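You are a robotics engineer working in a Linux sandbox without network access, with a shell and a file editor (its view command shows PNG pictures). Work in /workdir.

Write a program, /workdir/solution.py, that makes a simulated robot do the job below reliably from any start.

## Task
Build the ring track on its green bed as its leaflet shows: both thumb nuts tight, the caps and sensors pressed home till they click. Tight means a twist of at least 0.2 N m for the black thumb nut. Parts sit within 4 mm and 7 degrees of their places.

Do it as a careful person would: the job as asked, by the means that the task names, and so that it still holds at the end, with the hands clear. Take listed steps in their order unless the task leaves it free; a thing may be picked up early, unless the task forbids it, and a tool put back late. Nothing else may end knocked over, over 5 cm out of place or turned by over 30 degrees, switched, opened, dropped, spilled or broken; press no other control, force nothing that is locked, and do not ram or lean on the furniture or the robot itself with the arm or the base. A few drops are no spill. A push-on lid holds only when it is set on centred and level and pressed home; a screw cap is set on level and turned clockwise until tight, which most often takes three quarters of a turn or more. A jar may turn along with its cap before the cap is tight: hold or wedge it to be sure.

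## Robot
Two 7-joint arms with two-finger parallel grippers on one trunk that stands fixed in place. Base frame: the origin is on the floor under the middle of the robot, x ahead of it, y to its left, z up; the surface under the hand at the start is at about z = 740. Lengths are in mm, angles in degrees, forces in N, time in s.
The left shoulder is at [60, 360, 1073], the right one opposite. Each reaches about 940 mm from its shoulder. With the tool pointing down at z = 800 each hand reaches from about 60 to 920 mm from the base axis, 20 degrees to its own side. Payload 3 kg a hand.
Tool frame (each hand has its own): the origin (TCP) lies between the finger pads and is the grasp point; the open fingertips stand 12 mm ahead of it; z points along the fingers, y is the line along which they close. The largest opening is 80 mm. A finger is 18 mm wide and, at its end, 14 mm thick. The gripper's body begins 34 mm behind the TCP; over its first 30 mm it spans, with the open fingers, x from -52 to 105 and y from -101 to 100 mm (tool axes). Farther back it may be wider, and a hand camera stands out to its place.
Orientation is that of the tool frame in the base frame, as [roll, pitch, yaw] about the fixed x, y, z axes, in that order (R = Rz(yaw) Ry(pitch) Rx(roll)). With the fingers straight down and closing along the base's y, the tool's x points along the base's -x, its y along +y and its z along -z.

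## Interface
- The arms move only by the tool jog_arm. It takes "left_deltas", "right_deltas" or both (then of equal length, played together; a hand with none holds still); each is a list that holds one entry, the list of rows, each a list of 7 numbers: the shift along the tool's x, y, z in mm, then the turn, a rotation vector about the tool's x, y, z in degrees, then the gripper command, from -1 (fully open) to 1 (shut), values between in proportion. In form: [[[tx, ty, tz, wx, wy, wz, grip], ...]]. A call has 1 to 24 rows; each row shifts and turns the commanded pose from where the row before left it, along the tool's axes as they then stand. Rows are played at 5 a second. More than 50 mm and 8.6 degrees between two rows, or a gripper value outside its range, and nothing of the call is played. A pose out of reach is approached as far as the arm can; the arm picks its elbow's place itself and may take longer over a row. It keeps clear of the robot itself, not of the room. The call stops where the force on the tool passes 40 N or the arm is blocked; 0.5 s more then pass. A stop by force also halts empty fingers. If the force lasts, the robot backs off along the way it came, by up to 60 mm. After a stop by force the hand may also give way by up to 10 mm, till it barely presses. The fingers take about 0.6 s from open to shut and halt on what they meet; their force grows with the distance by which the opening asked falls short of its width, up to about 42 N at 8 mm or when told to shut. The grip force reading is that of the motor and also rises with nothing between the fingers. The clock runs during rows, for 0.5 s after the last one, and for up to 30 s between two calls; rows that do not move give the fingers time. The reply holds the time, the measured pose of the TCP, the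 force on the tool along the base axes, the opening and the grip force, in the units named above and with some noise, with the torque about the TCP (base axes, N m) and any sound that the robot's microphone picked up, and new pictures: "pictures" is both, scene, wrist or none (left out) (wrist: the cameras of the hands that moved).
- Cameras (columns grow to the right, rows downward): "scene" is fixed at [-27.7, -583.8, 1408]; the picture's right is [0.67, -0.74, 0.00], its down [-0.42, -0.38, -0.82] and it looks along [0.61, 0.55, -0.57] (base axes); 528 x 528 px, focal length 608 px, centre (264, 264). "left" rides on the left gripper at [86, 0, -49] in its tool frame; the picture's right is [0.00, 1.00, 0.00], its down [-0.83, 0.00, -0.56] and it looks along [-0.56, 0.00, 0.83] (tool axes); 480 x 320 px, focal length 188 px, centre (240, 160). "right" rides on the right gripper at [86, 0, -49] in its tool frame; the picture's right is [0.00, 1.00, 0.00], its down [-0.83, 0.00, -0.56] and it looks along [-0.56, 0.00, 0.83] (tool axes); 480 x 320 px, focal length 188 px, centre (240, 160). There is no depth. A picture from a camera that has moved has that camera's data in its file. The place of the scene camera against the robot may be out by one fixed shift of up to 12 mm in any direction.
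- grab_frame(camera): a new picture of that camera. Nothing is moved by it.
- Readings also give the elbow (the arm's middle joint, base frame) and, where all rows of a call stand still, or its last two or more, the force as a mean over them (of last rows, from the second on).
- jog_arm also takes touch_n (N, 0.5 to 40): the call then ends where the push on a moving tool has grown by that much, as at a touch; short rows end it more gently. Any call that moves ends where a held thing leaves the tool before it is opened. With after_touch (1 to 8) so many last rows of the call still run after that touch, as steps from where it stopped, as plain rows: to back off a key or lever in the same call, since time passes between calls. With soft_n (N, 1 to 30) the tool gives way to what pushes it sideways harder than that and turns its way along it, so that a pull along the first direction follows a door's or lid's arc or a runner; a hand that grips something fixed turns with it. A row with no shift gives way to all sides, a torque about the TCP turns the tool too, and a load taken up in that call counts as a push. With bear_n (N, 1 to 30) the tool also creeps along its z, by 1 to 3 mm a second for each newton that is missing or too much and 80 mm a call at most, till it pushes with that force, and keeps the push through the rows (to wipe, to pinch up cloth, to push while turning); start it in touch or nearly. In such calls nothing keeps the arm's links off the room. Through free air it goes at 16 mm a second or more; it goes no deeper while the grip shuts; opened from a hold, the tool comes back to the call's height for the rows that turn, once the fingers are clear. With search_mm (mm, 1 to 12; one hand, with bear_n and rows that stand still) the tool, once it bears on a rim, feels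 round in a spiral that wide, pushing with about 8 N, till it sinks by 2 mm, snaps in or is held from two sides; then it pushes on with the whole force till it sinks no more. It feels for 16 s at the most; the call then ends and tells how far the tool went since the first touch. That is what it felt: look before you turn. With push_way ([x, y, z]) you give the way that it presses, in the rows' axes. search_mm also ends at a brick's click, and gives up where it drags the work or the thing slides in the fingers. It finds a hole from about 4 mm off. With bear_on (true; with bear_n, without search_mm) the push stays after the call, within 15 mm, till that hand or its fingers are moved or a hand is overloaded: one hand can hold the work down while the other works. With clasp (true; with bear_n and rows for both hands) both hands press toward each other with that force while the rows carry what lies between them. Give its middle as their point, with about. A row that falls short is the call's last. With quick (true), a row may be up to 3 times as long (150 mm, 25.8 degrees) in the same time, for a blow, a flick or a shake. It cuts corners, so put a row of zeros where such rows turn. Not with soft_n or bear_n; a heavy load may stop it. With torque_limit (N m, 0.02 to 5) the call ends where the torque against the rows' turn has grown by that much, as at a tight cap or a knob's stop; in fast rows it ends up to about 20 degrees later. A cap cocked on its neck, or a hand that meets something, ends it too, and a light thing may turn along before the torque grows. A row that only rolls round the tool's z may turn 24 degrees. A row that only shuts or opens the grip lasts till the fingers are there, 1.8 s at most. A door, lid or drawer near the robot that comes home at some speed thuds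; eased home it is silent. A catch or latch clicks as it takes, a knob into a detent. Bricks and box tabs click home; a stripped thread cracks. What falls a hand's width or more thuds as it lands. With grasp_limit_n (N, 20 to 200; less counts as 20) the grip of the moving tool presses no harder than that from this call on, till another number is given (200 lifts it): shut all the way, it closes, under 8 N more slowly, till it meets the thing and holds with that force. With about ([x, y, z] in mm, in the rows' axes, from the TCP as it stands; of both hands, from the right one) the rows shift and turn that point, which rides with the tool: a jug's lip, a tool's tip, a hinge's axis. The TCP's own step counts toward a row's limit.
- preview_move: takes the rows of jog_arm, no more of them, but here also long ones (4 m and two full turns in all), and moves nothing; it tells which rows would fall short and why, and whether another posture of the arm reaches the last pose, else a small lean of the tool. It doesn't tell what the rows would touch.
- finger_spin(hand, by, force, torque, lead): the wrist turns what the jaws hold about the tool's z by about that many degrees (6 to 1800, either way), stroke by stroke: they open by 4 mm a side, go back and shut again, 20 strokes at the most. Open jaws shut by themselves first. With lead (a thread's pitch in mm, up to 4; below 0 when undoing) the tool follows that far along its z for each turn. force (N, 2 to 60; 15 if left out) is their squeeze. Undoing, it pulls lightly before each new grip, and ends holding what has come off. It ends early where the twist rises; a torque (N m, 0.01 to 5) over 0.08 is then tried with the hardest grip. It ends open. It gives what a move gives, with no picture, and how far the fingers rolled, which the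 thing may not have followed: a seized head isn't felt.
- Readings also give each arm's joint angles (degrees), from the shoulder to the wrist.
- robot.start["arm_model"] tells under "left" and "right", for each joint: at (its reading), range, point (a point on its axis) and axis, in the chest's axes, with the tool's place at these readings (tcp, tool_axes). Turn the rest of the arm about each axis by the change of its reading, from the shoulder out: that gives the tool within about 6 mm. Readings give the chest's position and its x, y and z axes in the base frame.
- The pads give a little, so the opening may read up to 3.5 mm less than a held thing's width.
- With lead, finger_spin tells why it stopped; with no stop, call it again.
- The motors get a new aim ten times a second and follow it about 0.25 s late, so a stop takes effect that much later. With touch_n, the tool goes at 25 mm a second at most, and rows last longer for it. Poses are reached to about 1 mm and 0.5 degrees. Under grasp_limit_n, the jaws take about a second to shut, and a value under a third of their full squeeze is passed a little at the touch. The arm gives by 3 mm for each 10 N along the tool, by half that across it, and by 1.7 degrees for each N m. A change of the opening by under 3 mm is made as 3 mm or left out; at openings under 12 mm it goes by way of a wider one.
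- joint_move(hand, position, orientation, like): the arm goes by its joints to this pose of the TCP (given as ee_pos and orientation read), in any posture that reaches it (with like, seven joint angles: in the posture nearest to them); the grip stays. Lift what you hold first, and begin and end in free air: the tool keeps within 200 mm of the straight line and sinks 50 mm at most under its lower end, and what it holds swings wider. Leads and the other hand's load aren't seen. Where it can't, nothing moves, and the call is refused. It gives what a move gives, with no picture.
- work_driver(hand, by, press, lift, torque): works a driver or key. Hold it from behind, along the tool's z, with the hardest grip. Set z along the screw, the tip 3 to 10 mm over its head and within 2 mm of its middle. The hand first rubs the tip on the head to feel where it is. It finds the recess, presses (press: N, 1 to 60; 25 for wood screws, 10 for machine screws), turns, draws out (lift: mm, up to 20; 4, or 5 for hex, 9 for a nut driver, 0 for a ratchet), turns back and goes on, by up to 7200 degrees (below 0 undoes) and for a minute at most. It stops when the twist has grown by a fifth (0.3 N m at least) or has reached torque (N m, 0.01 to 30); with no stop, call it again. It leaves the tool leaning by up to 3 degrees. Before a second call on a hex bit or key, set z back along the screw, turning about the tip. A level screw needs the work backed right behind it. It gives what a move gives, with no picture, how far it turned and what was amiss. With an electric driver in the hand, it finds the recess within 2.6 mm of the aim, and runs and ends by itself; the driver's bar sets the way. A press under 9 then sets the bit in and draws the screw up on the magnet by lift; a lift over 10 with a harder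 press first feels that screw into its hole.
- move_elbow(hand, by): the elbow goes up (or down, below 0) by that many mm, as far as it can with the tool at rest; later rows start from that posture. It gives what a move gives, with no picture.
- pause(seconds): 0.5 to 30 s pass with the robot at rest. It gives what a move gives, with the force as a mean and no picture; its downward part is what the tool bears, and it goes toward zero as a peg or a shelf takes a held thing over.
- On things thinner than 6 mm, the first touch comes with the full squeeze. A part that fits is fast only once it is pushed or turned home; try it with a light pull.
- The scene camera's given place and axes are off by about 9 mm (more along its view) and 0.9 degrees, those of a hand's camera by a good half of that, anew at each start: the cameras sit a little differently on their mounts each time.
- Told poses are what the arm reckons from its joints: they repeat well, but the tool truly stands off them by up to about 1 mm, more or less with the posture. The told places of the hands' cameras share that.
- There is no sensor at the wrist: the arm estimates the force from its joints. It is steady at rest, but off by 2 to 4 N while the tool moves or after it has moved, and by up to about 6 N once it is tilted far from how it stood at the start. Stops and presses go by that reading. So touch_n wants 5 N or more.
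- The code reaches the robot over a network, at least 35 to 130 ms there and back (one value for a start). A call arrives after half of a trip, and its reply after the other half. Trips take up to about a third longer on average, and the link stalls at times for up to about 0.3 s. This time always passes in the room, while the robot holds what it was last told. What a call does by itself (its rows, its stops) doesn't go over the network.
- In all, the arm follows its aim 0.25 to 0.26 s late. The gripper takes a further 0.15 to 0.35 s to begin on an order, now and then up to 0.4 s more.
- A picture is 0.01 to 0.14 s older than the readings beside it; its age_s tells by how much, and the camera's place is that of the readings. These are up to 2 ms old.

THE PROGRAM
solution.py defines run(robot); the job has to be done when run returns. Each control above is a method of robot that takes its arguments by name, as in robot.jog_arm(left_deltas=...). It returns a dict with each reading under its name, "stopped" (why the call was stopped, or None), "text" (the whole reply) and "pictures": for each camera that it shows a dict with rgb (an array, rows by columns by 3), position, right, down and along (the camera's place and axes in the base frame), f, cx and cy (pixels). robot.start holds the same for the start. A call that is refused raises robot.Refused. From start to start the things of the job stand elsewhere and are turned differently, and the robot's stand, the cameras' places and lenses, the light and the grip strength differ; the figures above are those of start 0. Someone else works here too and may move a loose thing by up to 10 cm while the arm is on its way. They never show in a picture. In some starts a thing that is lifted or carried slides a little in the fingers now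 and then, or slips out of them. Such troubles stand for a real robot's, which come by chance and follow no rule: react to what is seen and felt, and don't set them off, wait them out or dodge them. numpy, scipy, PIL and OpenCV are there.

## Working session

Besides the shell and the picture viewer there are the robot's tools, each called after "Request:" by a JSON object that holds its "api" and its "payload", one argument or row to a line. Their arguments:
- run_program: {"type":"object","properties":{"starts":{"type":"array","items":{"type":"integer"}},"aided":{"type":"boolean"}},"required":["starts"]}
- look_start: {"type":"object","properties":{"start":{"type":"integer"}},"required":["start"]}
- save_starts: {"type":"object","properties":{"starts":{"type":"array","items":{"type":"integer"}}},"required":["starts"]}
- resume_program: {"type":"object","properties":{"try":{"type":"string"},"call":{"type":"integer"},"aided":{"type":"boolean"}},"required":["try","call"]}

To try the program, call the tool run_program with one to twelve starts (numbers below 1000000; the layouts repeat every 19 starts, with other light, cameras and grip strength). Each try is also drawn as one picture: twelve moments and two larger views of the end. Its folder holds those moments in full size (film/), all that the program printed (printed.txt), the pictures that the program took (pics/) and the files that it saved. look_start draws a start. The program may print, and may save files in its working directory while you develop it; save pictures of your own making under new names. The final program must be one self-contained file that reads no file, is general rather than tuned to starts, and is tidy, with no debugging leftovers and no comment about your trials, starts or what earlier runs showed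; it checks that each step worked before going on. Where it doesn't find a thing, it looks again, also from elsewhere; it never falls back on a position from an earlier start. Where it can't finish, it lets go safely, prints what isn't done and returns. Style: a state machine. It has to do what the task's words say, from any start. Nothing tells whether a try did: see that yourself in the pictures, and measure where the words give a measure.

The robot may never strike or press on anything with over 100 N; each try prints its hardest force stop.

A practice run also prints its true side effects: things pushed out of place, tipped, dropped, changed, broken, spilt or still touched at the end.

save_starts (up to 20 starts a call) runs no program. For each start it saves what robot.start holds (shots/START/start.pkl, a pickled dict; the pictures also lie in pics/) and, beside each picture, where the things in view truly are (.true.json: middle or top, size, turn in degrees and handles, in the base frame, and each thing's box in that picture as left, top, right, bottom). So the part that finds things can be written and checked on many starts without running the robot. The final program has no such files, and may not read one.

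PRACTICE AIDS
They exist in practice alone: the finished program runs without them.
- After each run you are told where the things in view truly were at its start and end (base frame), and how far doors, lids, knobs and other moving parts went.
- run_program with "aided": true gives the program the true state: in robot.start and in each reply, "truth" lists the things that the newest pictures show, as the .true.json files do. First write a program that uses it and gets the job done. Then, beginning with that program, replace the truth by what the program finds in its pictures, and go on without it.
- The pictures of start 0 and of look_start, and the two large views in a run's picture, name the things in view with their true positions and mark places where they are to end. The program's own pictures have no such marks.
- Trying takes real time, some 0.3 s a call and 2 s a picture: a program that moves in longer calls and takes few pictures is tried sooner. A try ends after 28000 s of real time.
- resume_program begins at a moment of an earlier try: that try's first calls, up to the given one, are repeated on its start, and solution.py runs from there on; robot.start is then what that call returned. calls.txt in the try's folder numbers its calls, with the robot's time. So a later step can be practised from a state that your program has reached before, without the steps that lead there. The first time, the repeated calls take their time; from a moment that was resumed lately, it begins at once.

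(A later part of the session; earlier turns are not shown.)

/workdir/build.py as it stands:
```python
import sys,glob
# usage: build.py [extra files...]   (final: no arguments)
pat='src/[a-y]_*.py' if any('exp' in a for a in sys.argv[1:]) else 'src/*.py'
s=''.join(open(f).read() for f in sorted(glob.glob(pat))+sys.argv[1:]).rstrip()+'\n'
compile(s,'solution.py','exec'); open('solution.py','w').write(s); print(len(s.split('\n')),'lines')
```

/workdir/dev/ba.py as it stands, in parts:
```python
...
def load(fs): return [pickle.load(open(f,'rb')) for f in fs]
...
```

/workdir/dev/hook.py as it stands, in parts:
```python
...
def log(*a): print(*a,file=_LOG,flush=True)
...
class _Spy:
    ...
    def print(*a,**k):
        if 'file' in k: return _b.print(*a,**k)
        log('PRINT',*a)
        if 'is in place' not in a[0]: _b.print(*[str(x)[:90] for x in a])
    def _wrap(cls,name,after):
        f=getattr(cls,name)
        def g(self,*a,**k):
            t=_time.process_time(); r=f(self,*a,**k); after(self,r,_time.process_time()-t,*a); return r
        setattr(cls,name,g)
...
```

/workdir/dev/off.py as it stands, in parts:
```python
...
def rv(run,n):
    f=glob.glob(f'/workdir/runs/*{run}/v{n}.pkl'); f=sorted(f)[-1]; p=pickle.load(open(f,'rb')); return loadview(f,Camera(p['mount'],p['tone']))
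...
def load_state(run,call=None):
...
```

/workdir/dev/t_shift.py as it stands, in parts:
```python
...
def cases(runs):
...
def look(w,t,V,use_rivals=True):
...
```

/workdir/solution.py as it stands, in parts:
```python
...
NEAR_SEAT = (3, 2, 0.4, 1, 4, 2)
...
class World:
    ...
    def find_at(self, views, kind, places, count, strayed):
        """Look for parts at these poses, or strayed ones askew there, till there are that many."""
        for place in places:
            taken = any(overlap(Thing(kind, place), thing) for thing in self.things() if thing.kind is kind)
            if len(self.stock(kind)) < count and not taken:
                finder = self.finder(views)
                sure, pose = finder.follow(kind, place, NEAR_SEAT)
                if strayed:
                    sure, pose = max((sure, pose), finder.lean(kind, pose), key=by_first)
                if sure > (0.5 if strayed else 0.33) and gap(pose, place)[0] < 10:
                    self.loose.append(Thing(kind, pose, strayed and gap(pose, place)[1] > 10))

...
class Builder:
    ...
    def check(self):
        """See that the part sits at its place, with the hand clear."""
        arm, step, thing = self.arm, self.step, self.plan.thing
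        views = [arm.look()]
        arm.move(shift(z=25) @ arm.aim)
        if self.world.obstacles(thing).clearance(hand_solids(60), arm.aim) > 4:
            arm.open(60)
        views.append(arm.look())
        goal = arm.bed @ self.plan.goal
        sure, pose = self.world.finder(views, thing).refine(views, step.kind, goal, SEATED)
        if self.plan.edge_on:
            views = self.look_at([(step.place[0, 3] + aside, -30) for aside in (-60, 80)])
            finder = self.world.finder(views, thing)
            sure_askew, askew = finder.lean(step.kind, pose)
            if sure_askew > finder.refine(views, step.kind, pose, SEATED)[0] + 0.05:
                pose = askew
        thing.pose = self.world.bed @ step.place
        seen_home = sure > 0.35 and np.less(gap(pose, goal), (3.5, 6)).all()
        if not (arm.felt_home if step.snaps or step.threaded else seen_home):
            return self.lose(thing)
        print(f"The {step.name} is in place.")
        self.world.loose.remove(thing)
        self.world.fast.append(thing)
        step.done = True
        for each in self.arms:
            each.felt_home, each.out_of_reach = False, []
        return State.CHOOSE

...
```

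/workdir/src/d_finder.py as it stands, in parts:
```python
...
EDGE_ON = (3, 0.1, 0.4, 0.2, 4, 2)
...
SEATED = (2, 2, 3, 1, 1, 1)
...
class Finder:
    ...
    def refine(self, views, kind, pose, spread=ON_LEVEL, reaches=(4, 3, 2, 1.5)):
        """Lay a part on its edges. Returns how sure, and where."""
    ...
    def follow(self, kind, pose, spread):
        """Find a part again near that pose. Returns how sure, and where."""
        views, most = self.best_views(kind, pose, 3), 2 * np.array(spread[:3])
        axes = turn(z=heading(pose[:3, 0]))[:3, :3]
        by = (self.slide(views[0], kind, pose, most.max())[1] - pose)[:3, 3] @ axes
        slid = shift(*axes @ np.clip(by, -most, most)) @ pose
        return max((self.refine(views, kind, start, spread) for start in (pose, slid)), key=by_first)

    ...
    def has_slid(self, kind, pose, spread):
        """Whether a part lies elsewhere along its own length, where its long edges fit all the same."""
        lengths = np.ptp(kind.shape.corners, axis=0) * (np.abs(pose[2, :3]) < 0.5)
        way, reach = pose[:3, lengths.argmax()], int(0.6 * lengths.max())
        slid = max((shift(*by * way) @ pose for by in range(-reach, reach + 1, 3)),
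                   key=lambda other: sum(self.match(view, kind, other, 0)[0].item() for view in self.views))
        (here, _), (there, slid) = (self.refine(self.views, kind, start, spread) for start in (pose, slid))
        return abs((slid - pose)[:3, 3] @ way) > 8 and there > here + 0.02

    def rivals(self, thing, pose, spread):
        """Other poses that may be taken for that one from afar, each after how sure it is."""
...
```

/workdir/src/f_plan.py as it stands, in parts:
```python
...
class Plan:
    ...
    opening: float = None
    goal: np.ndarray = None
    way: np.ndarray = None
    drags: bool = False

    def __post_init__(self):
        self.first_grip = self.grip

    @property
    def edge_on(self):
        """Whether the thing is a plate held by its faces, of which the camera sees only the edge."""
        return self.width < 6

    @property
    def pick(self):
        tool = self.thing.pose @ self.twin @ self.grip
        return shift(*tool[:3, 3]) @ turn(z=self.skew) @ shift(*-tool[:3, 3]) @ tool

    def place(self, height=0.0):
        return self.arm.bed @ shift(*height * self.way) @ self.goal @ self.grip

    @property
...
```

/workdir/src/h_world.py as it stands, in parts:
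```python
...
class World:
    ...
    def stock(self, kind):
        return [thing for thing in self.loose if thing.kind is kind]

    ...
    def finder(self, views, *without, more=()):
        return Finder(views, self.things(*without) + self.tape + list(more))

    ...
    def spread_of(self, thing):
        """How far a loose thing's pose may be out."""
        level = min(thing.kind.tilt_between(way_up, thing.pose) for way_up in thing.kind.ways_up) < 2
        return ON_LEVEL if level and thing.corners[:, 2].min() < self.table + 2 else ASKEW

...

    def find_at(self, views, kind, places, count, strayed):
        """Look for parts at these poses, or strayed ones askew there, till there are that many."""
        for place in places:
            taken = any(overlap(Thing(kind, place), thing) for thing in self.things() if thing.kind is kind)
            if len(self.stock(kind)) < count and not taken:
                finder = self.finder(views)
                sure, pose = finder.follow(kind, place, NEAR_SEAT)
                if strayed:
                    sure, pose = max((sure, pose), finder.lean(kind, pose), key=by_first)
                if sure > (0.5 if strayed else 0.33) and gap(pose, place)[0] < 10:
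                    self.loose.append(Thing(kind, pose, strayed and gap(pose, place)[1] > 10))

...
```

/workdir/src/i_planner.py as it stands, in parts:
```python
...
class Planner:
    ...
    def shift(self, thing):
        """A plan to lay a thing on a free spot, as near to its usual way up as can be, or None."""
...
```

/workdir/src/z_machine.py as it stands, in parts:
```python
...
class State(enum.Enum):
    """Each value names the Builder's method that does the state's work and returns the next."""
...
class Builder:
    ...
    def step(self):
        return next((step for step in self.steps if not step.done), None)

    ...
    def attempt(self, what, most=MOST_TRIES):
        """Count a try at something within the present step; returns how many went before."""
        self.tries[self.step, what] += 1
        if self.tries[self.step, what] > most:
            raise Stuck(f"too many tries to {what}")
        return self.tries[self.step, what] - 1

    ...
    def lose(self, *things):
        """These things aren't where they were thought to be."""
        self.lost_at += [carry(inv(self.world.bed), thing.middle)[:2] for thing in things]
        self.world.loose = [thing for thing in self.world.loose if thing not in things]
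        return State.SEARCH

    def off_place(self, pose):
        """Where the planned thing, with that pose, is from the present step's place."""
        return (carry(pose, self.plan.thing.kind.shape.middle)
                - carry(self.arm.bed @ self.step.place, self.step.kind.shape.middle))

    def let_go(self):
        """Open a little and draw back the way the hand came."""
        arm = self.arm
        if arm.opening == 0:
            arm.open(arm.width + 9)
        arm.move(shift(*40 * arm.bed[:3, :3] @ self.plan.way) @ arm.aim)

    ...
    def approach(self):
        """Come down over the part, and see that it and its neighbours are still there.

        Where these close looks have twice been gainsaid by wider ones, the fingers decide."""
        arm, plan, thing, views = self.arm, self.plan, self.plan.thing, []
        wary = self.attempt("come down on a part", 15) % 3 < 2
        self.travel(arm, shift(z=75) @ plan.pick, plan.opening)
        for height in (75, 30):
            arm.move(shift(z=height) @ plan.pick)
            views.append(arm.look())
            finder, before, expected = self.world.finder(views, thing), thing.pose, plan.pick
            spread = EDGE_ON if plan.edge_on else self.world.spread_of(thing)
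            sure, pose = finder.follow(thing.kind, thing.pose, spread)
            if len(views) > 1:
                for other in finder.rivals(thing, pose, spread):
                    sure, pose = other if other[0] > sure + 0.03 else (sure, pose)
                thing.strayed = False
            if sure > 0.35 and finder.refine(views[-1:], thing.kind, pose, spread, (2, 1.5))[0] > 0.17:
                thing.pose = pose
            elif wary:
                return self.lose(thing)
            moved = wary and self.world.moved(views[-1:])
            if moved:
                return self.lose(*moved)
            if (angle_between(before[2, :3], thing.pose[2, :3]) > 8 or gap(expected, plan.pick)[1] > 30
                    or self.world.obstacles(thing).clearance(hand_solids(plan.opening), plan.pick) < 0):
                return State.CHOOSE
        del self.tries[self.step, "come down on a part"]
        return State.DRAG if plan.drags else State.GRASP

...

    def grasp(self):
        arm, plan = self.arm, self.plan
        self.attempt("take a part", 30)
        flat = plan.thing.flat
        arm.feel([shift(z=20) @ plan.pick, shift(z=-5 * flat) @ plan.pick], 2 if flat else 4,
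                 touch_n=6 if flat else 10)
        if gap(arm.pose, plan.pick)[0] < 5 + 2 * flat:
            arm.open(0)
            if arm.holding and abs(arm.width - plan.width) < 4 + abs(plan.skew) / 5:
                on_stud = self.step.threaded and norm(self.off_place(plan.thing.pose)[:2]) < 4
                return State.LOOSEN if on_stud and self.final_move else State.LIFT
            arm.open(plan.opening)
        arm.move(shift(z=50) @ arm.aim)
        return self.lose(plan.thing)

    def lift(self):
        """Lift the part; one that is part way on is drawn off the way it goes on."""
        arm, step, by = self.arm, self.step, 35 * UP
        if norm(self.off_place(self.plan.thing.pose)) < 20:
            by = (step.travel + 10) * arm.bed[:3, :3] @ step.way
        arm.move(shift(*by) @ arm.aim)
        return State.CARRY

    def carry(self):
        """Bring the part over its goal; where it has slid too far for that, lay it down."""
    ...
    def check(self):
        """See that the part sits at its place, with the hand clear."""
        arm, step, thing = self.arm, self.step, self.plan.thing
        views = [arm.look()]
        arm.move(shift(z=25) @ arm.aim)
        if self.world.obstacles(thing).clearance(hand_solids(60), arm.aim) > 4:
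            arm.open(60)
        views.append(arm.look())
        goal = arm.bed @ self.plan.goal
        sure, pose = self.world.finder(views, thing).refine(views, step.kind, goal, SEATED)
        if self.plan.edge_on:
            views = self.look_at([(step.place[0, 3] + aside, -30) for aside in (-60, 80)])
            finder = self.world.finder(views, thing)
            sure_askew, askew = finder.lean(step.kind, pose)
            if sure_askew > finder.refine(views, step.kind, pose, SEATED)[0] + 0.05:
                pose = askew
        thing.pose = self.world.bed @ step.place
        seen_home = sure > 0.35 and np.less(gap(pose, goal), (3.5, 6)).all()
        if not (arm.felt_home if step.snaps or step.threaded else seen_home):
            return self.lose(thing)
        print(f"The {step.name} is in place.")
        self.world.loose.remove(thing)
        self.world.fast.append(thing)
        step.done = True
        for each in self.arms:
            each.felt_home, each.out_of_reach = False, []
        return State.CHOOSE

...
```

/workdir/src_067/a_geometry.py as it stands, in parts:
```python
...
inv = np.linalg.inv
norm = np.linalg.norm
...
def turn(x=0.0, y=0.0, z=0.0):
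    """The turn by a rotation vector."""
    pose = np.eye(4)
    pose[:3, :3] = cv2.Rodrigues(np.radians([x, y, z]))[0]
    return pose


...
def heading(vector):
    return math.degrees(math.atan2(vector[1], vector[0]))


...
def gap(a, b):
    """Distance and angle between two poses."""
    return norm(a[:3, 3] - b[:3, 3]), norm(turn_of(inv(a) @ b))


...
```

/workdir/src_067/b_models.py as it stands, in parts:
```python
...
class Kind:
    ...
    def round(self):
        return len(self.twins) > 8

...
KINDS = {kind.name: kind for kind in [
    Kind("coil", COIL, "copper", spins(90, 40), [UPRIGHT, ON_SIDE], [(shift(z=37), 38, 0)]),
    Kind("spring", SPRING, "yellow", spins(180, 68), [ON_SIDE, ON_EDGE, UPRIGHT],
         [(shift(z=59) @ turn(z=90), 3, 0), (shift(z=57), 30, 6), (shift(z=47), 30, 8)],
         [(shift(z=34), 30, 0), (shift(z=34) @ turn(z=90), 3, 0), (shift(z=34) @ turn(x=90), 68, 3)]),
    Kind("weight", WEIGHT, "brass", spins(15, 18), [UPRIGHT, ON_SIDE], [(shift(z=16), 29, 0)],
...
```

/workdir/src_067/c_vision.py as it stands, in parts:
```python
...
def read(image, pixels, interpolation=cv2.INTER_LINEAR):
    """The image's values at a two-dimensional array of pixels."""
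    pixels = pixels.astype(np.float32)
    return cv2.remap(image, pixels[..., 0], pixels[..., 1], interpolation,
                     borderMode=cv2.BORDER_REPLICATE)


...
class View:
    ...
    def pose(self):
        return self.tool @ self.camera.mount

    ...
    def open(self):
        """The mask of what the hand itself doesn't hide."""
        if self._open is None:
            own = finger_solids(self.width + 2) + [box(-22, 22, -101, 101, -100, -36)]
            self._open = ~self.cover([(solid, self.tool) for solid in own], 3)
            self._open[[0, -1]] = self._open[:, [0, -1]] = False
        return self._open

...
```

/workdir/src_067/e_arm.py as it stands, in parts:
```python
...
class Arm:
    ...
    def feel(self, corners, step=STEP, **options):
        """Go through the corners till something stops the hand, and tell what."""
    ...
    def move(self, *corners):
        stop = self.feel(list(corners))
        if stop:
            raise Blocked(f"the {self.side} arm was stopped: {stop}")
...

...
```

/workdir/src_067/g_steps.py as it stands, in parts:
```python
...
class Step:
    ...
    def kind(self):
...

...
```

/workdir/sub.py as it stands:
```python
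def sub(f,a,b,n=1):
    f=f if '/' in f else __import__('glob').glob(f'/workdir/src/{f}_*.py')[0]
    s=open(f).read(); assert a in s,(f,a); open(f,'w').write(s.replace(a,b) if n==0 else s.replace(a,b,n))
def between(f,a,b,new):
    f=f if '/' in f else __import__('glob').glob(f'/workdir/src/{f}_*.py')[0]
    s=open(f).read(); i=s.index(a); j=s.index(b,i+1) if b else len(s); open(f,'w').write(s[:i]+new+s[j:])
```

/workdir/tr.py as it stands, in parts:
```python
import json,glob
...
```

```bash
cd /workdir && PYTHONPATH=. python - <<'E'
from sub import *
sub('b','''    @property
    def plate(self):''','''    @property
    def oblong(self):
        return self.long or self.name == "stop"

    @property
    def plate(self):''')
sub('h','''    def find_at(self''','''    def has_slid(self, views, thing):
        return thing.kind.oblong and self.finder(views, thing).has_slid(thing.kind, thing.pose,
                                                                        self.spread_of(thing))

    def find_at(self''')
E
cat > dev/t_move.py <<'E'
__name__='x'
exec(open('/workdir/dev/t_shift.py').read())
import copy
runs=[r.split('/')[-1] for r in sorted(glob.glob('runs/0[4-6][0-9]_start*')) if glob.glob(r+'/rec.pkl') and '042_' not in r][int(sys.argv[1])::2]
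rng=np.random.default_rng(0); t0=time.time(); res=collections.defaultdict(collections.Counter); good=collections.defaultdict(list); wrong=collections.defaultdict(list)
for run,w,t,V,P in cases(runs):
    if time.time()-t0>540: print('cut'); break
    k=t.kind
    if res[k.name]['n']>=16: continue
    res[k.name]['n']+=1; spread=EDGE_ON if k.plate and abs(P[2,2])>.9 else w.spread_of(t)
    for i in range(13 if k.long else 5):
        d=0 if i==0 else rng.uniform(20,100); a=rng.uniform(0,360) if not k.long else heading(P[:3,0])+rng.choice((0,180))+rng.normal(0,30)
        m=shift(*carry(P,k.shape.middle)); M=shift(*d*turn(z=a)[:3,0])@m@turn(z=(i>0)*rng.normal(0,5))@inv(m)
        v=copy.copy(V[1]); v.tool=inv(M)@v.tool; t.pose=P
        truth=inv(M)@P
        f=w.finder([V[0],v],t); sure,pose=f.follow(k,P,spread)
        for o in f.rivals(t,pose,spread): sure,pose=o if o[0]>sure+.03 else (sure,pose)
        last=f.refine([v],k,pose,spread,(2,1.5))[0]; t.pose=pose
        ok=sure>.35 and last>.17 and not w.has_slid([v],t)
        if i==0: good[k.name].append((round(float(last),2),round(float(last/sure),2))); res[k.name]['still ok']+=bool(ok)
        elif ok and norm(t.middle-carry(truth,k.shape.middle))>4: wrong[k.name].append((int(d),round(float(sure),2),round(float(last),2))); res[k.name]['WRONG']+=1
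        else: res[k.name]['caught']+=1
for k,v in res.items(): print(k,dict(v),'good last',sorted(good[k])[:3],'wrong',wrong[k][:10])
E
(python dev/t_move.py 0 > /tmp/o0.txt 2>&1 &  python dev/t_move.py 1 > /tmp/o1.txt 2>&1; wait); cat /tmp/o0.txt /tmp/o1.txt
```

```text
stop {'n': 16, 'still ok': 16, 'caught': 64} good last [(0.55, 0.96), (0.55, 0.97), (0.59, 0.96)] wrong []
sensor {'n': 16, 'still ok': 16, 'caught': 64} good last [(0.36, 0.82), (0.48, 0.94), (0.52, 0.99)] wrong []
coil {'n': 16, 'still ok': 16, 'caught': 63, 'WRONG': 1} good last [(0.74, 1.0), (0.74, 1.03), (0.76, 1.0)] wrong [(82, 0.45, 0.24)]
spring {'n': 16, 'still ok': 16, 'caught': 64} good last [(0.62, 0.99), (0.64, 0.98), (0.65, 0.94)] wrong []
weight {'n': 16, 'still ok': 16, 'caught': 63, 'WRONG': 1} good last [(0.67, 0.95), (0.69, 0.95), (0.7, 0.91)] wrong [(72, 0.53, 0.34)]
cap {'n': 16, 'still ok': 16, 'caught': 63, 'WRONG': 1} good last [(0.68, 0.96), (0.7, 1.06), (0.71, 1.03)] wrong [(63, 0.44, 0.31)]
carrier {'n': 16, 'still ok': 16, 'caught': 192} good last [(0.79, 0.98), (0.81, 1.0), (0.81, 1.01)] wrong []
chute {'n': 16, 'still ok': 16, 'caught': 176, 'WRONG': 16} good last [(0.82, 0.97), (0.94, 0.99), (0.95, 0.99)] wrong [(51, 0.55, 0.22), (66, 0.59, 0.24), (45, 0.56, 0.24), (51, 0.59, 0.25), (27, 0.66, 0.46), (68, 0.62, 0.31), (48, 0.54, 0.19), (30, 0.61, 0.29), (81, 0.66, 0.27), (35, 0.68, 0.43)]
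rail {'n': 16, 'still ok': 16, 'caught': 191, 'WRONG': 1} good last [(0.75, 0.91), (0.82, 0.95), (0.85, 0.95)] wrong [(38, 0.59, 0.23)]
nut {'n': 16, 'still ok': 16, 'caught': 64} good last [(0.69, 0.99), (0.74, 0.97), (0.75, 1.0)] wrong []
rail {'n': 16, 'still ok': 16, 'caught': 189, 'WRONG': 3} good last [(0.82, 0.94), (0.87, 0.97), (0.88, 0.97)] wrong [(34, 0.54, 0.25), (24, 0.59, 0.17), (62, 0.7, 0.39)]
coil {'n': 16, 'still ok': 16, 'caught': 64} good last [(0.6, 0.87), (0.74, 0.97), (0.77, 1.02)] wrong []
spring {'n': 16, 'still ok': 16, 'caught': 64} good last [(0.59, 0.97), (0.66, 1.02), (0.68, 1.01)] wrong []
weight {'n': 16, 'still ok': 16, 'caught': 64} good last [(0.73, 1.01), (0.73, 1.04), (0.74, 0.95)] wrong []
cap {'n': 16, 'still ok': 16, 'caught': 62, 'WRONG': 2} good last [(0.54, 0.91), (0.65, 0.99), (0.71, 1.02)] wrong [(85, 0.49, 0.38), (86, 0.48, 0.31)]
carrier {'n': 16, 'still ok': 16, 'caught': 186, 'WRONG': 6} good last [(0.84, 0.99), (0.84, 0.99), (0.84, 1.02)] wrong [(26, 0.53, 0.2), (50, 0.58, 0.27), (37, 0.57, 0.24), (62, 0.59, 0.23), (70, 0.67, 0.37), (37, 0.56, 0.22)]
chute {'n': 15, 'still ok': 15, 'caught': 169, 'WRONG': 11} good last [(0.9, 0.97), (0.9, 1.01), (0.91, 1.0)] wrong [(95, 0.65, 0.35), (42, 0.63, 0.33), (97, 0.68, 0.37), (32, 0.59, 0.33), (23, 0.64, 0.39), (35, 0.55, 0.21), (69, 0.61, 0.28), (32, 0.58, 0.25), (68, 0.6, 0.28), (21, 0.54, 0.21)]
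nut {'n': 16, 'still ok': 16, 'caught': 64} good last [(0.68, 0.9), (0.75, 0.98), (0.76, 1.0)] wrong []
stop {'n': 14, 'still ok': 14, 'caught': 56} good last [(0.71, 0.97), (0.71, 0.98), (0.71, 0.99)] wrong []
sensor {'n': 16, 'still ok': 16, 'caught': 60, 'WRONG': 4} good last [(0.31, 0.76), (0.32, 0.81), (0.53, 0.95)] wrong [(30, 0.69, 0.19), (22, 0.69, 0.19), (70, 0.75, 0.17), (92, 0.66, 0.24)]
```

```bash
cd /workdir && cat > dev/t_ratio.py <<'E'
exec(open('/workdir/dev/off.py').read())
import collections
runs=[r.split('/')[-1] for r in sorted(glob.glob('runs/0[4-6][0-9]_start*'),reverse=True) if glob.glob(r+'/rec.pkl') and '042_' not in r][int(sys.argv[1])::2]
t0=time.time(); res=collections.defaultdict(list)
for run in runs:
    if time.time()-t0>540: print('cut',run); break
    L=open(f'runs/{run}/log.txt').read(); rec=pickle.load(open(f'runs/{run}/rec.pkl','rb'))
    for m in re.finditer(r'STATE choose [a-z ]+ call (\d+)\n(?:   #.*\n)*plan (\w+) \[(.*?)\] .*\nSTATE approach.*\n((?:(?!STATE).*\n)*)STATE (?:grasp|drag)',L):
        vs=re.findall(r'view (\d+)',m[4]); k=KINDS[m[2]]
        if len(vs)!=2: continue
        w,arms,steps,pl=load_state(run,int(m[1])); uv=np.array(m[3].split(),float)
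        t=min(w.stock(k),key=lambda t:norm(carry(inv(w.bed),t.middle)-uv)); V=[rv(run,v) for v in vs]
        spread=EDGE_ON if k.plate and abs(t.pose[2,2])>.9 else w.spread_of(t)
        for n in (1,2):
            f=w.finder(V[:n],t); sure,pose=f.follow(k,t.pose,spread)
            if n>1:
                for o in f.rivals(t,pose,spread): sure,pose=o if o[0]>sure+0.03 else (sure,pose)
            last=f.refine(V[n-1:n],k,pose,spread,(2,1.5))[0]
            if sure>.35 and last>.17: res[k.name].append((round(float(last/sure),2),round(float(sure),2),n,run[:3]+run[9:],vs[n-1],t.strayed)); t.pose=pose
for k,v in res.items(): print(k,len(v),[x for x in sorted(v)[:4] if x[0]<.85])
E
(python dev/t_ratio.py 0 > /tmp/o0.txt 2>&1 &  python dev/t_ratio.py 1 > /tmp/o1.txt 2>&1; wait); cat /tmp/o0.txt /tmp/o1.txt
```

```text
sensor 136 []
coil 44 []
spring 80 []
weight 82 [(0.74, 0.84, 2, '056210', '84', False)]
cap 90 [(0.75, 0.54, 2, '057210', '89', False), (0.77, 0.54, 2, '056210', '104', False)]
carrier 52 []
chute 44 []
rail 42 []
nut 102 []
stop 54 [(0.81, 0.7, 2, '043174', '10', True)]
coil 40 []
spring 81 []
weight 74 []
cap 88 [(0.74, 0.53, 2, '054210', '101', False)]
carrier 42 []
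chute 38 []
rail 34 []
nut 90 []
stop 42 []
sensor 132 [(0.74, 0.4, 2, '047182', '140', False), (0.75, 0.48, 2, '066239', '219', False), (0.76, 0.47, 2, '062220', '160', False), (0.79, 0.39, 2, '046189', '145', False)]
```

```bash
cd /workdir && PYTHONPATH=. python - <<'E'
from sub import *
between('h','    def has_slid(','    def find_at(','')
sub('z','''            if sure > 0.35 and finder.refine(views[-1:], thing.kind, pose, spread, (2, 1.5))[0] > 0.17:
                thing.pose = pose
''','''            still_there = finder.refine(views[-1:], thing.kind, pose, spread, (2, 1.5))[0] > 0.68 * sure
            if sure > 0.35 and still_there and not self.has_slid(views[-1:], pose, spread):
                thing.pose = pose
''')
sub('z','''    def let_go(self):''','''    def has_slid(self, views, pose, spread):
        """Whether these pictures show the planned thing shifted lengthwise from that pose."""
        thing = self.plan.thing
        return thing.kind.oblong and self.world.finder(views, thing).has_slid(thing.kind, pose, spread)

    def let_go(self):''')
between('z','    def grasp(self):','    def lift(self):','''    def grasp(self):
        """Go down round the part and shut the fingers; one that they would hold all the same if it
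        had been pushed along is looked at once more."""
        arm, plan, thing = self.arm, self.plan, self.plan.thing
        wary = self.attempt("take a part", 30) % 3 < 2 and thing.kind.oblong
        arm.feel([shift(z=20) @ plan.pick, shift(z=-5 * thing.flat) @ plan.pick], 2 if thing.flat else 4,
                 touch_n=6 if thing.flat else 10)
        slid = wary and self.has_slid([arm.look()], thing.pose, self.world.spread_of(thing))
        if gap(arm.pose, plan.pick)[0] < 5 + 2 * thing.flat and not slid:
            arm.open(0)
            if arm.holding and abs(arm.width - plan.width) < 4 + abs(plan.skew) / 5:
                on_stud = self.step.threaded and norm(self.off_place(thing.pose)[:2]) < 4
                return State.LOOSEN if on_stud and self.final_move else State.LIFT
            arm.open(plan.opening)
        arm.move(shift(z=50) @ arm.aim)
        return self.lose(thing)

''')
sub('z','''        seen_home = sure > 0.35 and np.less(gap(pose, goal), (3.5, 6)).all()
''','''        seen_home = (sure > 0.35 and np.less(gap(pose, goal), (3.5, 6)).all()
                     and not self.has_slid(views, pose, SEATED))
''')
E
python build.py && python dev/lint.py; sed -n '/def approach/,/def drag/p' src/z_machine.py
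```

```text
2376 lines
lines>110: []
    def approach(self):
        """Come down over the part, and see that it and its neighbours are still there.

        Where these close looks have twice been gainsaid by wider ones, the fingers decide."""
        arm, plan, thing, views = self.arm, self.plan, self.plan.thing, []
        wary = self.attempt("come down on a part", 15) % 3 < 2
        self.travel(arm, shift(z=75) @ plan.pick, plan.opening)
        for height in (75, 30):
            arm.move(shift(z=height) @ plan.pick)
            views.append(arm.look())
            finder, before, expected = self.world.finder(views, thing), thing.pose, plan.pick
            spread = EDGE_ON if plan.edge_on else self.world.spread_of(thing)
            sure, pose = finder.follow(thing.kind, thing.pose, spread)
            if len(views) > 1:
                for other in finder.rivals(thing, pose, spread):
                    sure, pose = other if other[0] > sure + 0.03 else (sure, pose)
                thing.strayed = False
            still_there = finder.refine(views[-1:], thing.kind, pose, spread, (2, 1.5))[0] > 0.68 * sure
            if sure > 0.35 and still_there and not self.has_slid(views[-1:], pose, spread):
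                thing.pose = pose
            elif wary:
                return self.lose(thing)
            moved = wary and self.world.moved(views[-1:])
            if moved:
                return self.lose(*moved)
            if (angle_between(before[2, :3], thing.pose[2, :3]) > 8 or gap(expected, plan.pick)[1] > 30
                    or self.world.obstacles(thing).clearance(hand_solids(plan.opening), plan.pick) < 0):
                return State.CHOOSE
        del self.tries[self.step, "come down on a part"]
        return State.DRAG if plan.drags else State.GRASP

    def drag(self):
```

```bash
cd /workdir && cat >> dev/hook.py <<'E'
    _ch4=Builder.choose; _gr4=Builder.grasp; _ck4=Builder.check; _INJ={}
    def _choose4(s):
        st=s.step
        if _CFG.get('flip')==4 and st and st.name not in _INJ and s.world.stock(st.kind):
            t=s.world.stock(st.kind)[0]
            if st.name=='carrier': t.pose=t.pose@shift(35); _INJ[st.name]=1; log('INJECT belief')
            if st.name=='stop': t.pose=t.pose@shift(y=20); _INJ[st.name]=1; log('INJECT belief')
            if st.name=='rail': _INJ['rail']=st.place; st.place=st.place@shift(-72); log('INJECT wrong stud')
        return _ch4(s)
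    def _grasp4(s):
        if _CFG.get('flip')==4 and s.step.name=='chute' and 'chute' not in _INJ and s.plan.thing.kind.name=='chute':
            _INJ['chute']=1; t=s.plan.thing; t.pose=t.pose@shift(-30*np.sign(s.plan.grip[0,3] or 1)); s.arm.move(shift(z=30)@s.plan.pick); log('INJECT belief at grasp')
        return _gr4(s)
    def _check4(s):
        if _CFG.get('flip')==4 and s.step.name=='rail' and s.step.place is not _INJ['rail']: s.step.place=s.plan.goal=_INJ['rail']; log('INJECT restored')
        return _ck4(s)
    Builder.choose,Builder.grasp,Builder.check=_choose4,_grasp4,_check4
    _wrap(Finder,'has_slid',lambda s,r,t,k,*a:log('has_slid',k.name,r,f'{t:.1f}s'))
E
./bd flip=4 until=stop
```

```text
2554 lines
```

Request:
{"api": "run_program", "payload": {
  "starts": [264,268],
  "aided": true
}}

```text
start 264: the program ran to its end; ended at 1196 s after 467 calls; force stops 0; side effects: none; picture: runs/071_start264/film.png
truly, at the start (base frame, mm): leaf spring middle [574.0, -186.0, 780.0], turned -90.0 degrees; leaf spring middle [622.0, -190.0, 780.0], turned -90.0 degrees; magnet coil middle [488.0, -20.0, 760.0], turned -137.0 degrees; balance weight middle [746.0, -59.0, 749.0], turned 112.0 degrees; balance weight middle [754.0, -179.0, 749.0], turned 0.0 degrees; track carrier middle [635.0, 152.0, 768.0], turned -15.0 degrees; ring chute middle [665.0, 237.0, 750.0], turned -4.0 degrees; cover rail middle [634.0, 311.0, 744.0], turned 2.0 degrees; end stop middle [782.0, -422.0, 747.0], turned -86.0 degrees; weight cap middle [470.0, -236.0, 746.0], turned 146.0 degrees; weight cap middle [527.0, -156.0, 746.0], turned 164.0 degrees; black thumb nut middle [751.0, 70.0, 749.0], turned 161.0 degrees; black thumb nut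 middle [513.0, -290.0, 749.0], turned -144.0 degrees; ring sensor middle [606.0, -327.0, 748.0], turned 115.0 degrees; ring sensor middle [629.0, -288.0, 748.0], turned -117.0 degrees; bending roller middle [509.0, -427.0, 747.0], turned -90.0 degrees
truly, at the end (base frame, mm): leaf spring middle [644.0, -63.0, 797.0], turned -90.0 degrees; leaf spring middle [644.0, 43.0, 797.0], turned -90.0 degrees; magnet coil middle [644.0, -10.0, 780.0], turned -90.0 degrees; balance weight middle [644.0, -104.0, 769.0], turned -110.0 degrees; balance weight middle [644.0, 84.0, 769.0], turned 61.0 degrees; track carrier middle [644.0, -18.0, 843.0], turned -90.0 degrees; ring chute middle [644.0, -21.0, 854.0], turned -90.0 degrees; cover rail middle [644.0, -11.0, 858.0], turned -90.0 degrees; end stop middle [644.0, -118.0, 860.0], turned -90.0 degrees; weight cap middle [644.0, -104.0, 786.0], turned -154.0 degrees; weight cap middle [644.0, 84.0, 786.0], turned 135.0 degrees; black thumb nut middle [655.0, -54.0, 871.0], turned -174.0 degrees; black thumb nut middle [654.0, 18.0, 871.0], turned -119.0 degrees; ring sensor middle [606.0, -327.0, 748.0], turned 115.0 degrees; ring sensor middle [629.0, -288.0, 748.0], turned -117.0 degrees; ring track leaflet middle [906.0, -10.0, 873.0], turned -90.0 degrees

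start 268: the program ran to its end; ended at 1614 s after 662 calls; force stops 0; side effects: none; picture: runs/071_start268/film.png
truly, at the start (base frame, mm): leaf spring middle [424.0, -36.0, 780.0], turned -90.0 degrees; leaf spring middle [472.0, -40.0, 780.0], turned -90.0 degrees; magnet coil middle [591.0, 55.0, 760.0], turned 154.0 degrees; balance weight middle [468.0, -103.0, 749.0], turned -162.0 degrees; balance weight middle [351.0, -117.0, 749.0], turned -76.0 degrees; track carrier middle [588.0, 296.0, 768.0], turned -61.0 degrees; ring chute middle [370.0, 118.0, 750.0], turned -123.0 degrees; cover rail middle [414.0, 350.0, 744.0], turned -157.0 degrees; end stop middle [573.0, -127.0, 747.0], turned -47.0 degrees; weight cap middle [552.0, -210.0, 746.0], turned -27.0 degrees; weight cap middle [417.0, -118.0, 746.0], turned 87.0 degrees; black thumb nut middle [701.0, -196.0, 749.0], turned 11.0 degrees; black thumb nut middle [429.0, -182.0, 749.0], turned -172.0 degrees; ring sensor middle [301.0, -168.0, 748.0], turned 49.0 degrees; ring sensor middle [375.0, -216.0, 748.0], turned 27.0 degrees; ring track leaflet middle [756.0, 140.0, 873.0], turned -90.0 degrees
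truly, at the end (base frame, mm): leaf spring middle [494.0, 87.0, 797.0], turned -90.0 degrees; leaf spring middle [494.0, 193.0, 797.0], turned -90.0 degrees; magnet coil middle [494.0, 140.0, 780.0], turned -90.0 degrees; balance weight middle [494.0, 46.0, 769.0], turned 174.0 degrees; balance weight middle [494.0, 234.0, 769.0], turned 23.0 degrees; track carrier middle [494.0, 132.0, 843.0], turned -90.0 degrees; ring chute middle [493.0, 129.0, 854.0], turned -90.0 degrees; cover rail middle [494.0, 139.0, 858.0], turned -90.0 degrees; end stop middle [494.0, 33.0, 860.0], turned -90.0 degrees; weight cap middle [494.0, 46.0, 786.0], turned 34.0 degrees; weight cap middle [494.0, 234.0, 786.0], turned 74.0 degrees; black thumb nut middle [504.0, 96.0, 871.0], turned 37.0 degrees; black thumb nut middle [504.0, 168.0, 871.0], turned -152.0 degrees; ring sensor middle [301.0, -168.0, 748.0], turned 49.0 degrees; ring sensor middle [375.0, -216.0, 748.0], turned 27.0 degrees; ring track leaflet middle [756.0, 140.0, 873.0], turned -90.0 degrees
carry: the left arm was stopped: stopped in row 9 (left hand): the held thing left the too
carry: the left arm was stopped: stopped in row 15 (left hand): the held thing left the to
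carry: the left arm was stopped: stopped in row 3 (left hand): the held thing left the too
lift: the left arm was stopped: stopped in row 4 (left hand): the held thing left the tool
```

```bash
cd /workdir && cp cand_070.py solution.py; for s in 264 268; do echo == $s; sed -n '/STATE choose carrier/,$p' runs/071_start$s/log.txt | grep -E "INJECT|has_slid|^plan|PRINT|^found|STATE (search|check|grasp)" | cut -c1-130; done
```

```text
== 264
plan carrier [-152.   24.   27.] final left cost 3.4 leans 0 0 [-42.   0.  27.]  0s
has_slid carrier True 0.2s
STATE search carrier call 237
found carrier[-161.   -9.   27.] tilt0 missing [] clutter 5s
plan carrier [-161.   -9.   27.] final left cost 1.2 leans 0 0 [-14.   0.  27.]  0s
has_slid carrier False 0.2s
has_slid carrier False 0.3s
STATE grasp carrier call 250
has_slid carrier False 0.5s
STATE check carrier call 263
has_slid carrier False 0.6s
PRINT The carrier is in place.
plan chute [-247.   21.   10.] final left cost 1.6 leans 0 0 [-0.   0.  13.4]  0s
has_slid chute False 0.5s
has_slid chute False 0.7s
INJECT belief at grasp
STATE grasp chute call 275
has_slid chute True 0.9s
STATE search chute call 278
found chute[-247.   22.   10.] tilt0 missing [] clutter 3s
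plan chute [-247.   22.   10.] final left cost 1.6 leans 0 0 [-0.   0.  13.5]  0s
has_slid chute False 0.5s
has_slid chute False 0.7s
STATE grasp chute call 291
has_slid chute False 0.9s
STATE check chute call 305
has_slid chute False 1.1s
PRINT The chute is in place.
INJECT wrong stud
plan rail [-321.  -10.    4.] final left cost 3.9 leans 0 0 [-60.   -0.   13.5]  0s
has_slid rail False 0.2s
has_slid rail False 0.3s
STATE grasp rail call 317
has_slid rail False 0.3s
INJECT restored
STATE check rail call 331
has_slid rail True 0.4s
STATE search rail call 335
found rail[ -6.  -1. 118.] tilt2 missing [] clutter 2s
plan rail [ -6.  -1. 118.] final left cost 7.8 leans 2 0 [ 0.1  0.2 12.7]  1s
has_slid rail True 0.3s
STATE search rail call 346
found rail[-71.  -1. 117.] tilt0 missing [] clutter 17s
plan rail [-71.  -1. 117.] final left cost 7.1 leans 0 0 [ 0.  -0.  13.4]  1s
has_slid rail False 0.3s
has_slid rail False 0.4s
STATE grasp rail call 359
has_slid rail False 0.5s
STATE check rail call 372
has_slid rail False 0.7s
PRINT The rail is in place.
plan nut [ 281. -131.    9.] final right cost 5.5 leans 0 0 [ 0.  0. 14.]  0s
STATE grasp left nut call 384
STATE check left nut call 399
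PRINT The left nut is in place.
plan nut [-79. 108.   9.] final left cost 9.3 leans 0 0 [ 0.  0. 14.]  1s
STATE grasp right nut call 412
STATE check right nut call 427
PRINT The right nut is in place.
INJECT belief
plan stop [413. 157.   7.] final right cost 6.3 leans 0 0 [ 0.   0.  13.5]  0s
STATE search stop call 437
found stop[414. 137.   7.] tilt0 missing [] clutter 2s
plan stop [414. 137.   7.] final right cost 7.1 leans 10 10 [ 0.  0. 15.]  0s
has_slid stop False 0.0s
has_slid stop False 0.0s
STATE grasp stop call 450
has_slid stop False 0.1s
STATE check stop call 463
has_slid stop False 0.1s
PRINT The stop is in place.
== 268
plan carrier [-125.  111.   27.] final left cost 3.8 leans 0 0 [-42.   0.  27.]  0s
has_slid carrier True 0.2s
STATE search carrier call 307
found carrier[-156.   94.   27.] tilt0 missing [] clutter 3s
plan carrier [-156.   94.   27.] final left cost 1.1 leans 0 0 [-14.   0.  27.]  0s
has_slid carrier False 0.2s
has_slid carrier False 0.3s
STATE grasp carrier call 320
has_slid carrier False 0.5s
PRINT carry: the left arm was stopped: stopped in row 15 (left hand): the held thing left the tool; the commanded pose is now the 
STATE search carrier call 329
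found carrier[11. 90. 20.] tilt90 missing [] clutter 5s
plan carrier [11. 90. 20.] ASIDE to [283.6 -86.4] left cost 21.8 leans 20 20 [-36.    4.7  44. ]  1s
has_slid carrier False 0.3s
has_slid carrier False 0.4s
STATE grasp carrier call 344
has_slid carrier False 0.5s
STATE search carrier call 355
found carrier[270. -10.  20.] tilt90 missing [] clutter 3s
plan carrier [270. -10.  20.] ASIDE to [ 223.5 -166.1] left cost 29.1 leans 30 45 [-36.    4.1  44. ]  0s
has_slid carrier False 0.3s
has_slid carrier False 0.3s
STATE grasp carrier call 368
STATE search carrier call 377
found carrier[ 218. -154.   27.] tilt0 missing [] clutter 4s
plan carrier [ 218. -154.   27.] final left cost 0.6 leans 0 0 [ 0.  0. 27.]  0s
has_slid carrier False 0.2s
has_slid carrier False 0.3s
STATE grasp carrier call 398
has_slid carrier False 0.5s
PRINT carry: the left arm was stopped: stopped in row 3 (left hand): the held thing left the tool; the commanded pose is now the m
STATE search carrier call 407
found carrier[ 205. -141.   27.] tilt0 missing [] clutter 5s
plan carrier [ 205. -141.   27.] final left cost 0.6 leans 0 0 [ 0.  0. 27.]  0s
has_slid carrier False 0.3s
has_slid carrier False 0.3s
STATE grasp carrier call 424
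has_slid carrier False 0.5s
PRINT lift: the left arm was stopped: stopped in row 4 (left hand): the held thing left the tool; the commanded pose is now the me
STATE search carrier call 431
found carrier[ 204. -138.   27.] tilt0 missing [] clutter 5s
plan carrier [ 204. -138.   27.] final left cost 0.9 leans 0 0 [ 0.  0. 27.]  0s
has_slid carrier False 0.2s
has_slid carrier False 0.3s
STATE grasp carrier call 444
STATE check carrier call 456
has_slid carrier False 0.6s
PRINT The carrier is in place.
plan chute [  22. -124.   10.] final right cost 3.3 leans 0 0 [30.   0.  13.5]  0s
has_slid chute False 0.4s
has_slid chute False 0.6s
INJECT belief at grasp
STATE grasp chute call 471
has_slid chute True 0.7s
STATE search chute call 474
found chute[  22. -125.    9.] tilt0 missing [] clutter 6s
plan chute [  22. -125.    9.] final right cost 2.8 leans 0 0 [15.   0.  13.5]  0s
has_slid chute False 0.4s
has_slid chute False 0.6s
STATE grasp chute call 496
has_slid chute False 0.8s
STATE check chute call 509
has_slid chute False 1.1s
PRINT The chute is in place.
INJECT wrong stud
plan rail [-209.  -81.    4.] final left cost 5.0 leans 0 0 [-45.    0.   13.5]  0s
has_slid rail False 0.2s
has_slid rail False 0.3s
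STATE grasp rail call 523
has_slid rail False 0.4s
INJECT restored
STATE check rail call 536
has_slid rail True 0.5s
STATE search rail call 540
found rail[-71.  -0. 117.] tilt0 missing [] clutter 18s
plan rail [-71.  -0. 117.] final left cost 7.0 leans 0 0 [-0.   0.  13.5]  1s
has_slid rail False 0.3s
has_slid rail False 0.4s
STATE grasp rail call 553
has_slid rail False 0.5s
STATE check rail call 567
has_slid rail False 0.7s
PRINT The rail is in place.
plan nut [322. -67.   9.] final left cost 5.0 leans 0 0 [ 0.  0. 14.]  0s
STATE grasp left nut call 578
STATE check left nut call 593
PRINT The left nut is in place.
plan nut [336. 204.   9.] final right cost 5.4 leans 0 0 [ 0.  0. 14.]  0s
STATE grasp right nut call 608
STATE check right nut call 623
PRINT The right nut is in place.
INJECT belief
plan stop [254.  93.   7.] final right cost 4.2 leans 0 0 [-0.   0.  13.5]  1s
has_slid stop True 0.0s
STATE search stop call 632
found stop[268.  78.   7.] tilt0 missing [] clutter 2s
plan stop [268.  78.   7.] final right cost 3.8 leans 0 0 [ 0.  -0.   0.3]  1s
has_slid stop False 0.0s
has_slid stop False 0.0s
STATE grasp stop call 645
has_slid stop False 0.1s
STATE check stop call 658
has_slid stop False 0.1s
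PRINT The stop is in place.
```

```bash
cd /workdir && PYTHONPATH=. python - <<'E'
from sub import *
sub('d','''        """Whether a part lies elsewhere along its own length, where its long edges fit all the same."""
''','''        """Whether a part lies elsewhere along its own length, where its long edges fit all the same."""
        if not kind.oblong:
            return False
''')
between('z','    def has_slid(self','    def let_go(self):','')
sub('z','''            finder, before, expected = self.world.finder(views, thing), thing.pose, plan.pick
''','''            finder, newest = self.world.finder(views, thing), self.world.finder(views[-1:], thing)
            before, expected = thing.pose, plan.pick
''')
sub('z','''            still_there = finder.refine(views[-1:], thing.kind, pose, spread, (2, 1.5))[0] > 0.68 * sure
            if sure > 0.35 and still_there and not self.has_slid(views[-1:], pose, spread):
''','''            still_there = newest.refine(views[-1:], thing.kind, pose, spread, (2, 1.5))[0] > 0.68 * sure
            if sure > 0.35 and still_there and not newest.has_slid(thing.kind, pose, spread):
''')
sub('z','''        slid = wary and self.has_slid([arm.look()], thing.pose, self.world.spread_of(thing))
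''','''        spread = self.world.spread_of(thing)
        slid = wary and self.world.finder([arm.look()], thing).has_slid(thing.kind, thing.pose, spread)
''')
sub('z','''        goal = arm.bed @ self.plan.goal
        sure, pose = self.world.finder(views, thing).refine(views, step.kind, goal, SEATED)
''','''        goal, finder = arm.bed @ self.plan.goal, self.world.finder(views, thing)
        sure, pose = finder.refine(views, step.kind, goal, SEATED)
''')
sub('z','not self.has_slid(views, pose, SEATED))','not finder.has_slid(step.kind, pose, SEATED))')
sub('h','''                if sure > (0.5 if strayed else 0.33) and gap(pose, place)[0] < 10:
''','''                if (sure > (0.5 if strayed else 0.33) and gap(pose, place)[0] < 10
                        and not finder.has_slid(kind, pose, NEAR_SEAT)):
''')
E
python build.py && python dev/lint.py && cp solution.py cand_072.py; diff cand_070.py solution.py
```

```text
2376 lines
lines>110: []
289a290,293
>     def oblong(self):
>         return self.long or self.name == "stop"
> 
>     @property
884a889,899
>     def has_slid(self, kind, pose, spread):
>         """Whether a part lies elsewhere along its own length, where its long edges fit all the same."""
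>         if not kind.oblong:
>             return False
>         lengths = np.ptp(kind.shape.corners, axis=0) * (np.abs(pose[2, :3]) < 0.5)
>         way, reach = pose[:3, lengths.argmax()], int(0.6 * lengths.max())
>         slid = max((shift(*by * way) @ pose for by in range(-reach, reach + 1, 3)),
>                    key=lambda other: sum(self.match(view, kind, other, 0)[0].item() for view in self.views))
>         (here, _), (there, slid) = (self.refine(self.views, kind, start, spread) for start in (pose, slid))
>         return abs((slid - pose)[:3, 3] @ way) > 8 and there > here + 0.02
> 
1545c1560,1561
<                 if sure > (0.5 if strayed else 0.33) and gap(pose, place)[0] < 10:
---
>                 if (sure > (0.5 if strayed else 0.33) and gap(pose, place)[0] < 10
>                         and not finder.has_slid(kind, pose, NEAR_SEAT)):
2069c2085,2086
<             finder, before, expected = self.world.finder(views, thing), thing.pose, plan.pick
---
>             finder, newest = self.world.finder(views, thing), self.world.finder(views[-1:], thing)
>             before, expected = thing.pose, plan.pick
2076c2093,2094
<             if sure > 0.35 and finder.refine(views[-1:], thing.kind, pose, spread, (2, 1.5))[0] > 0.17:
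---
>             still_there = newest.refine(views[-1:], thing.kind, pose, spread, (2, 1.5))[0] > 0.68 * sure
>             if sure > 0.35 and still_there and not newest.has_slid(thing.kind, pose, spread):
2099,2104c2117,2125
<         arm, plan = self.arm, self.plan
<         self.attempt("take a part", 30)
<         flat = plan.thing.flat
<         arm.feel([shift(z=20) @ plan.pick, shift(z=-5 * flat) @ plan.pick], 2 if flat else 4,
<                  touch_n=6 if flat else 10)
<         if gap(arm.pose, plan.pick)[0] < 5 + 2 * flat:
---
>         """Go down round the part and shut the fingers; one that they would hold all the same if it
>         had been pushed along is looked at once more."""
>         arm, plan, thing = self.arm, self.plan, self.plan.thing
>         wary = self.attempt("take a part", 30) % 3 < 2 and thing.kind.oblong
>         arm.feel([shift(z=20) @ plan.pick, shift(z=-5 * thing.flat) @ plan.pick], 2 if thing.flat else 4,
>                  touch_n=6 if thing.flat else 10)
>         spread = self.world.spread_of(thing)
>         slid = wary and self.world.finder([arm.look()], thing).has_slid(thing.kind, thing.pose, spread)
>         if gap(arm.pose, plan.pick)[0] < 5 + 2 * thing.flat and not slid:
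2107c2128
<                 on_stud = self.step.threaded and norm(self.off_place(plan.thing.pose)[:2]) < 4
---
>                 on_stud = self.step.threaded and norm(self.off_place(thing.pose)[:2]) < 4
2111c2132
<         return self.lose(plan.thing)
---
>         return self.lose(thing)
2294,2295c2315,2316
<         goal = arm.bed @ self.plan.goal
<         sure, pose = self.world.finder(views, thing).refine(views, step.kind, goal, SEATED)
---
>         goal, finder = arm.bed @ self.plan.goal, self.world.finder(views, thing)
>         sure, pose = finder.refine(views, step.kind, goal, SEATED)
2303c2324,2325
<         seen_home = sure > 0.35 and np.less(gap(pose, goal), (3.5, 6)).all()
---
>         seen_home = (sure > 0.35 and np.less(gap(pose, goal), (3.5, 6)).all()
>                      and not finder.has_slid(step.kind, pose, SEATED))
```

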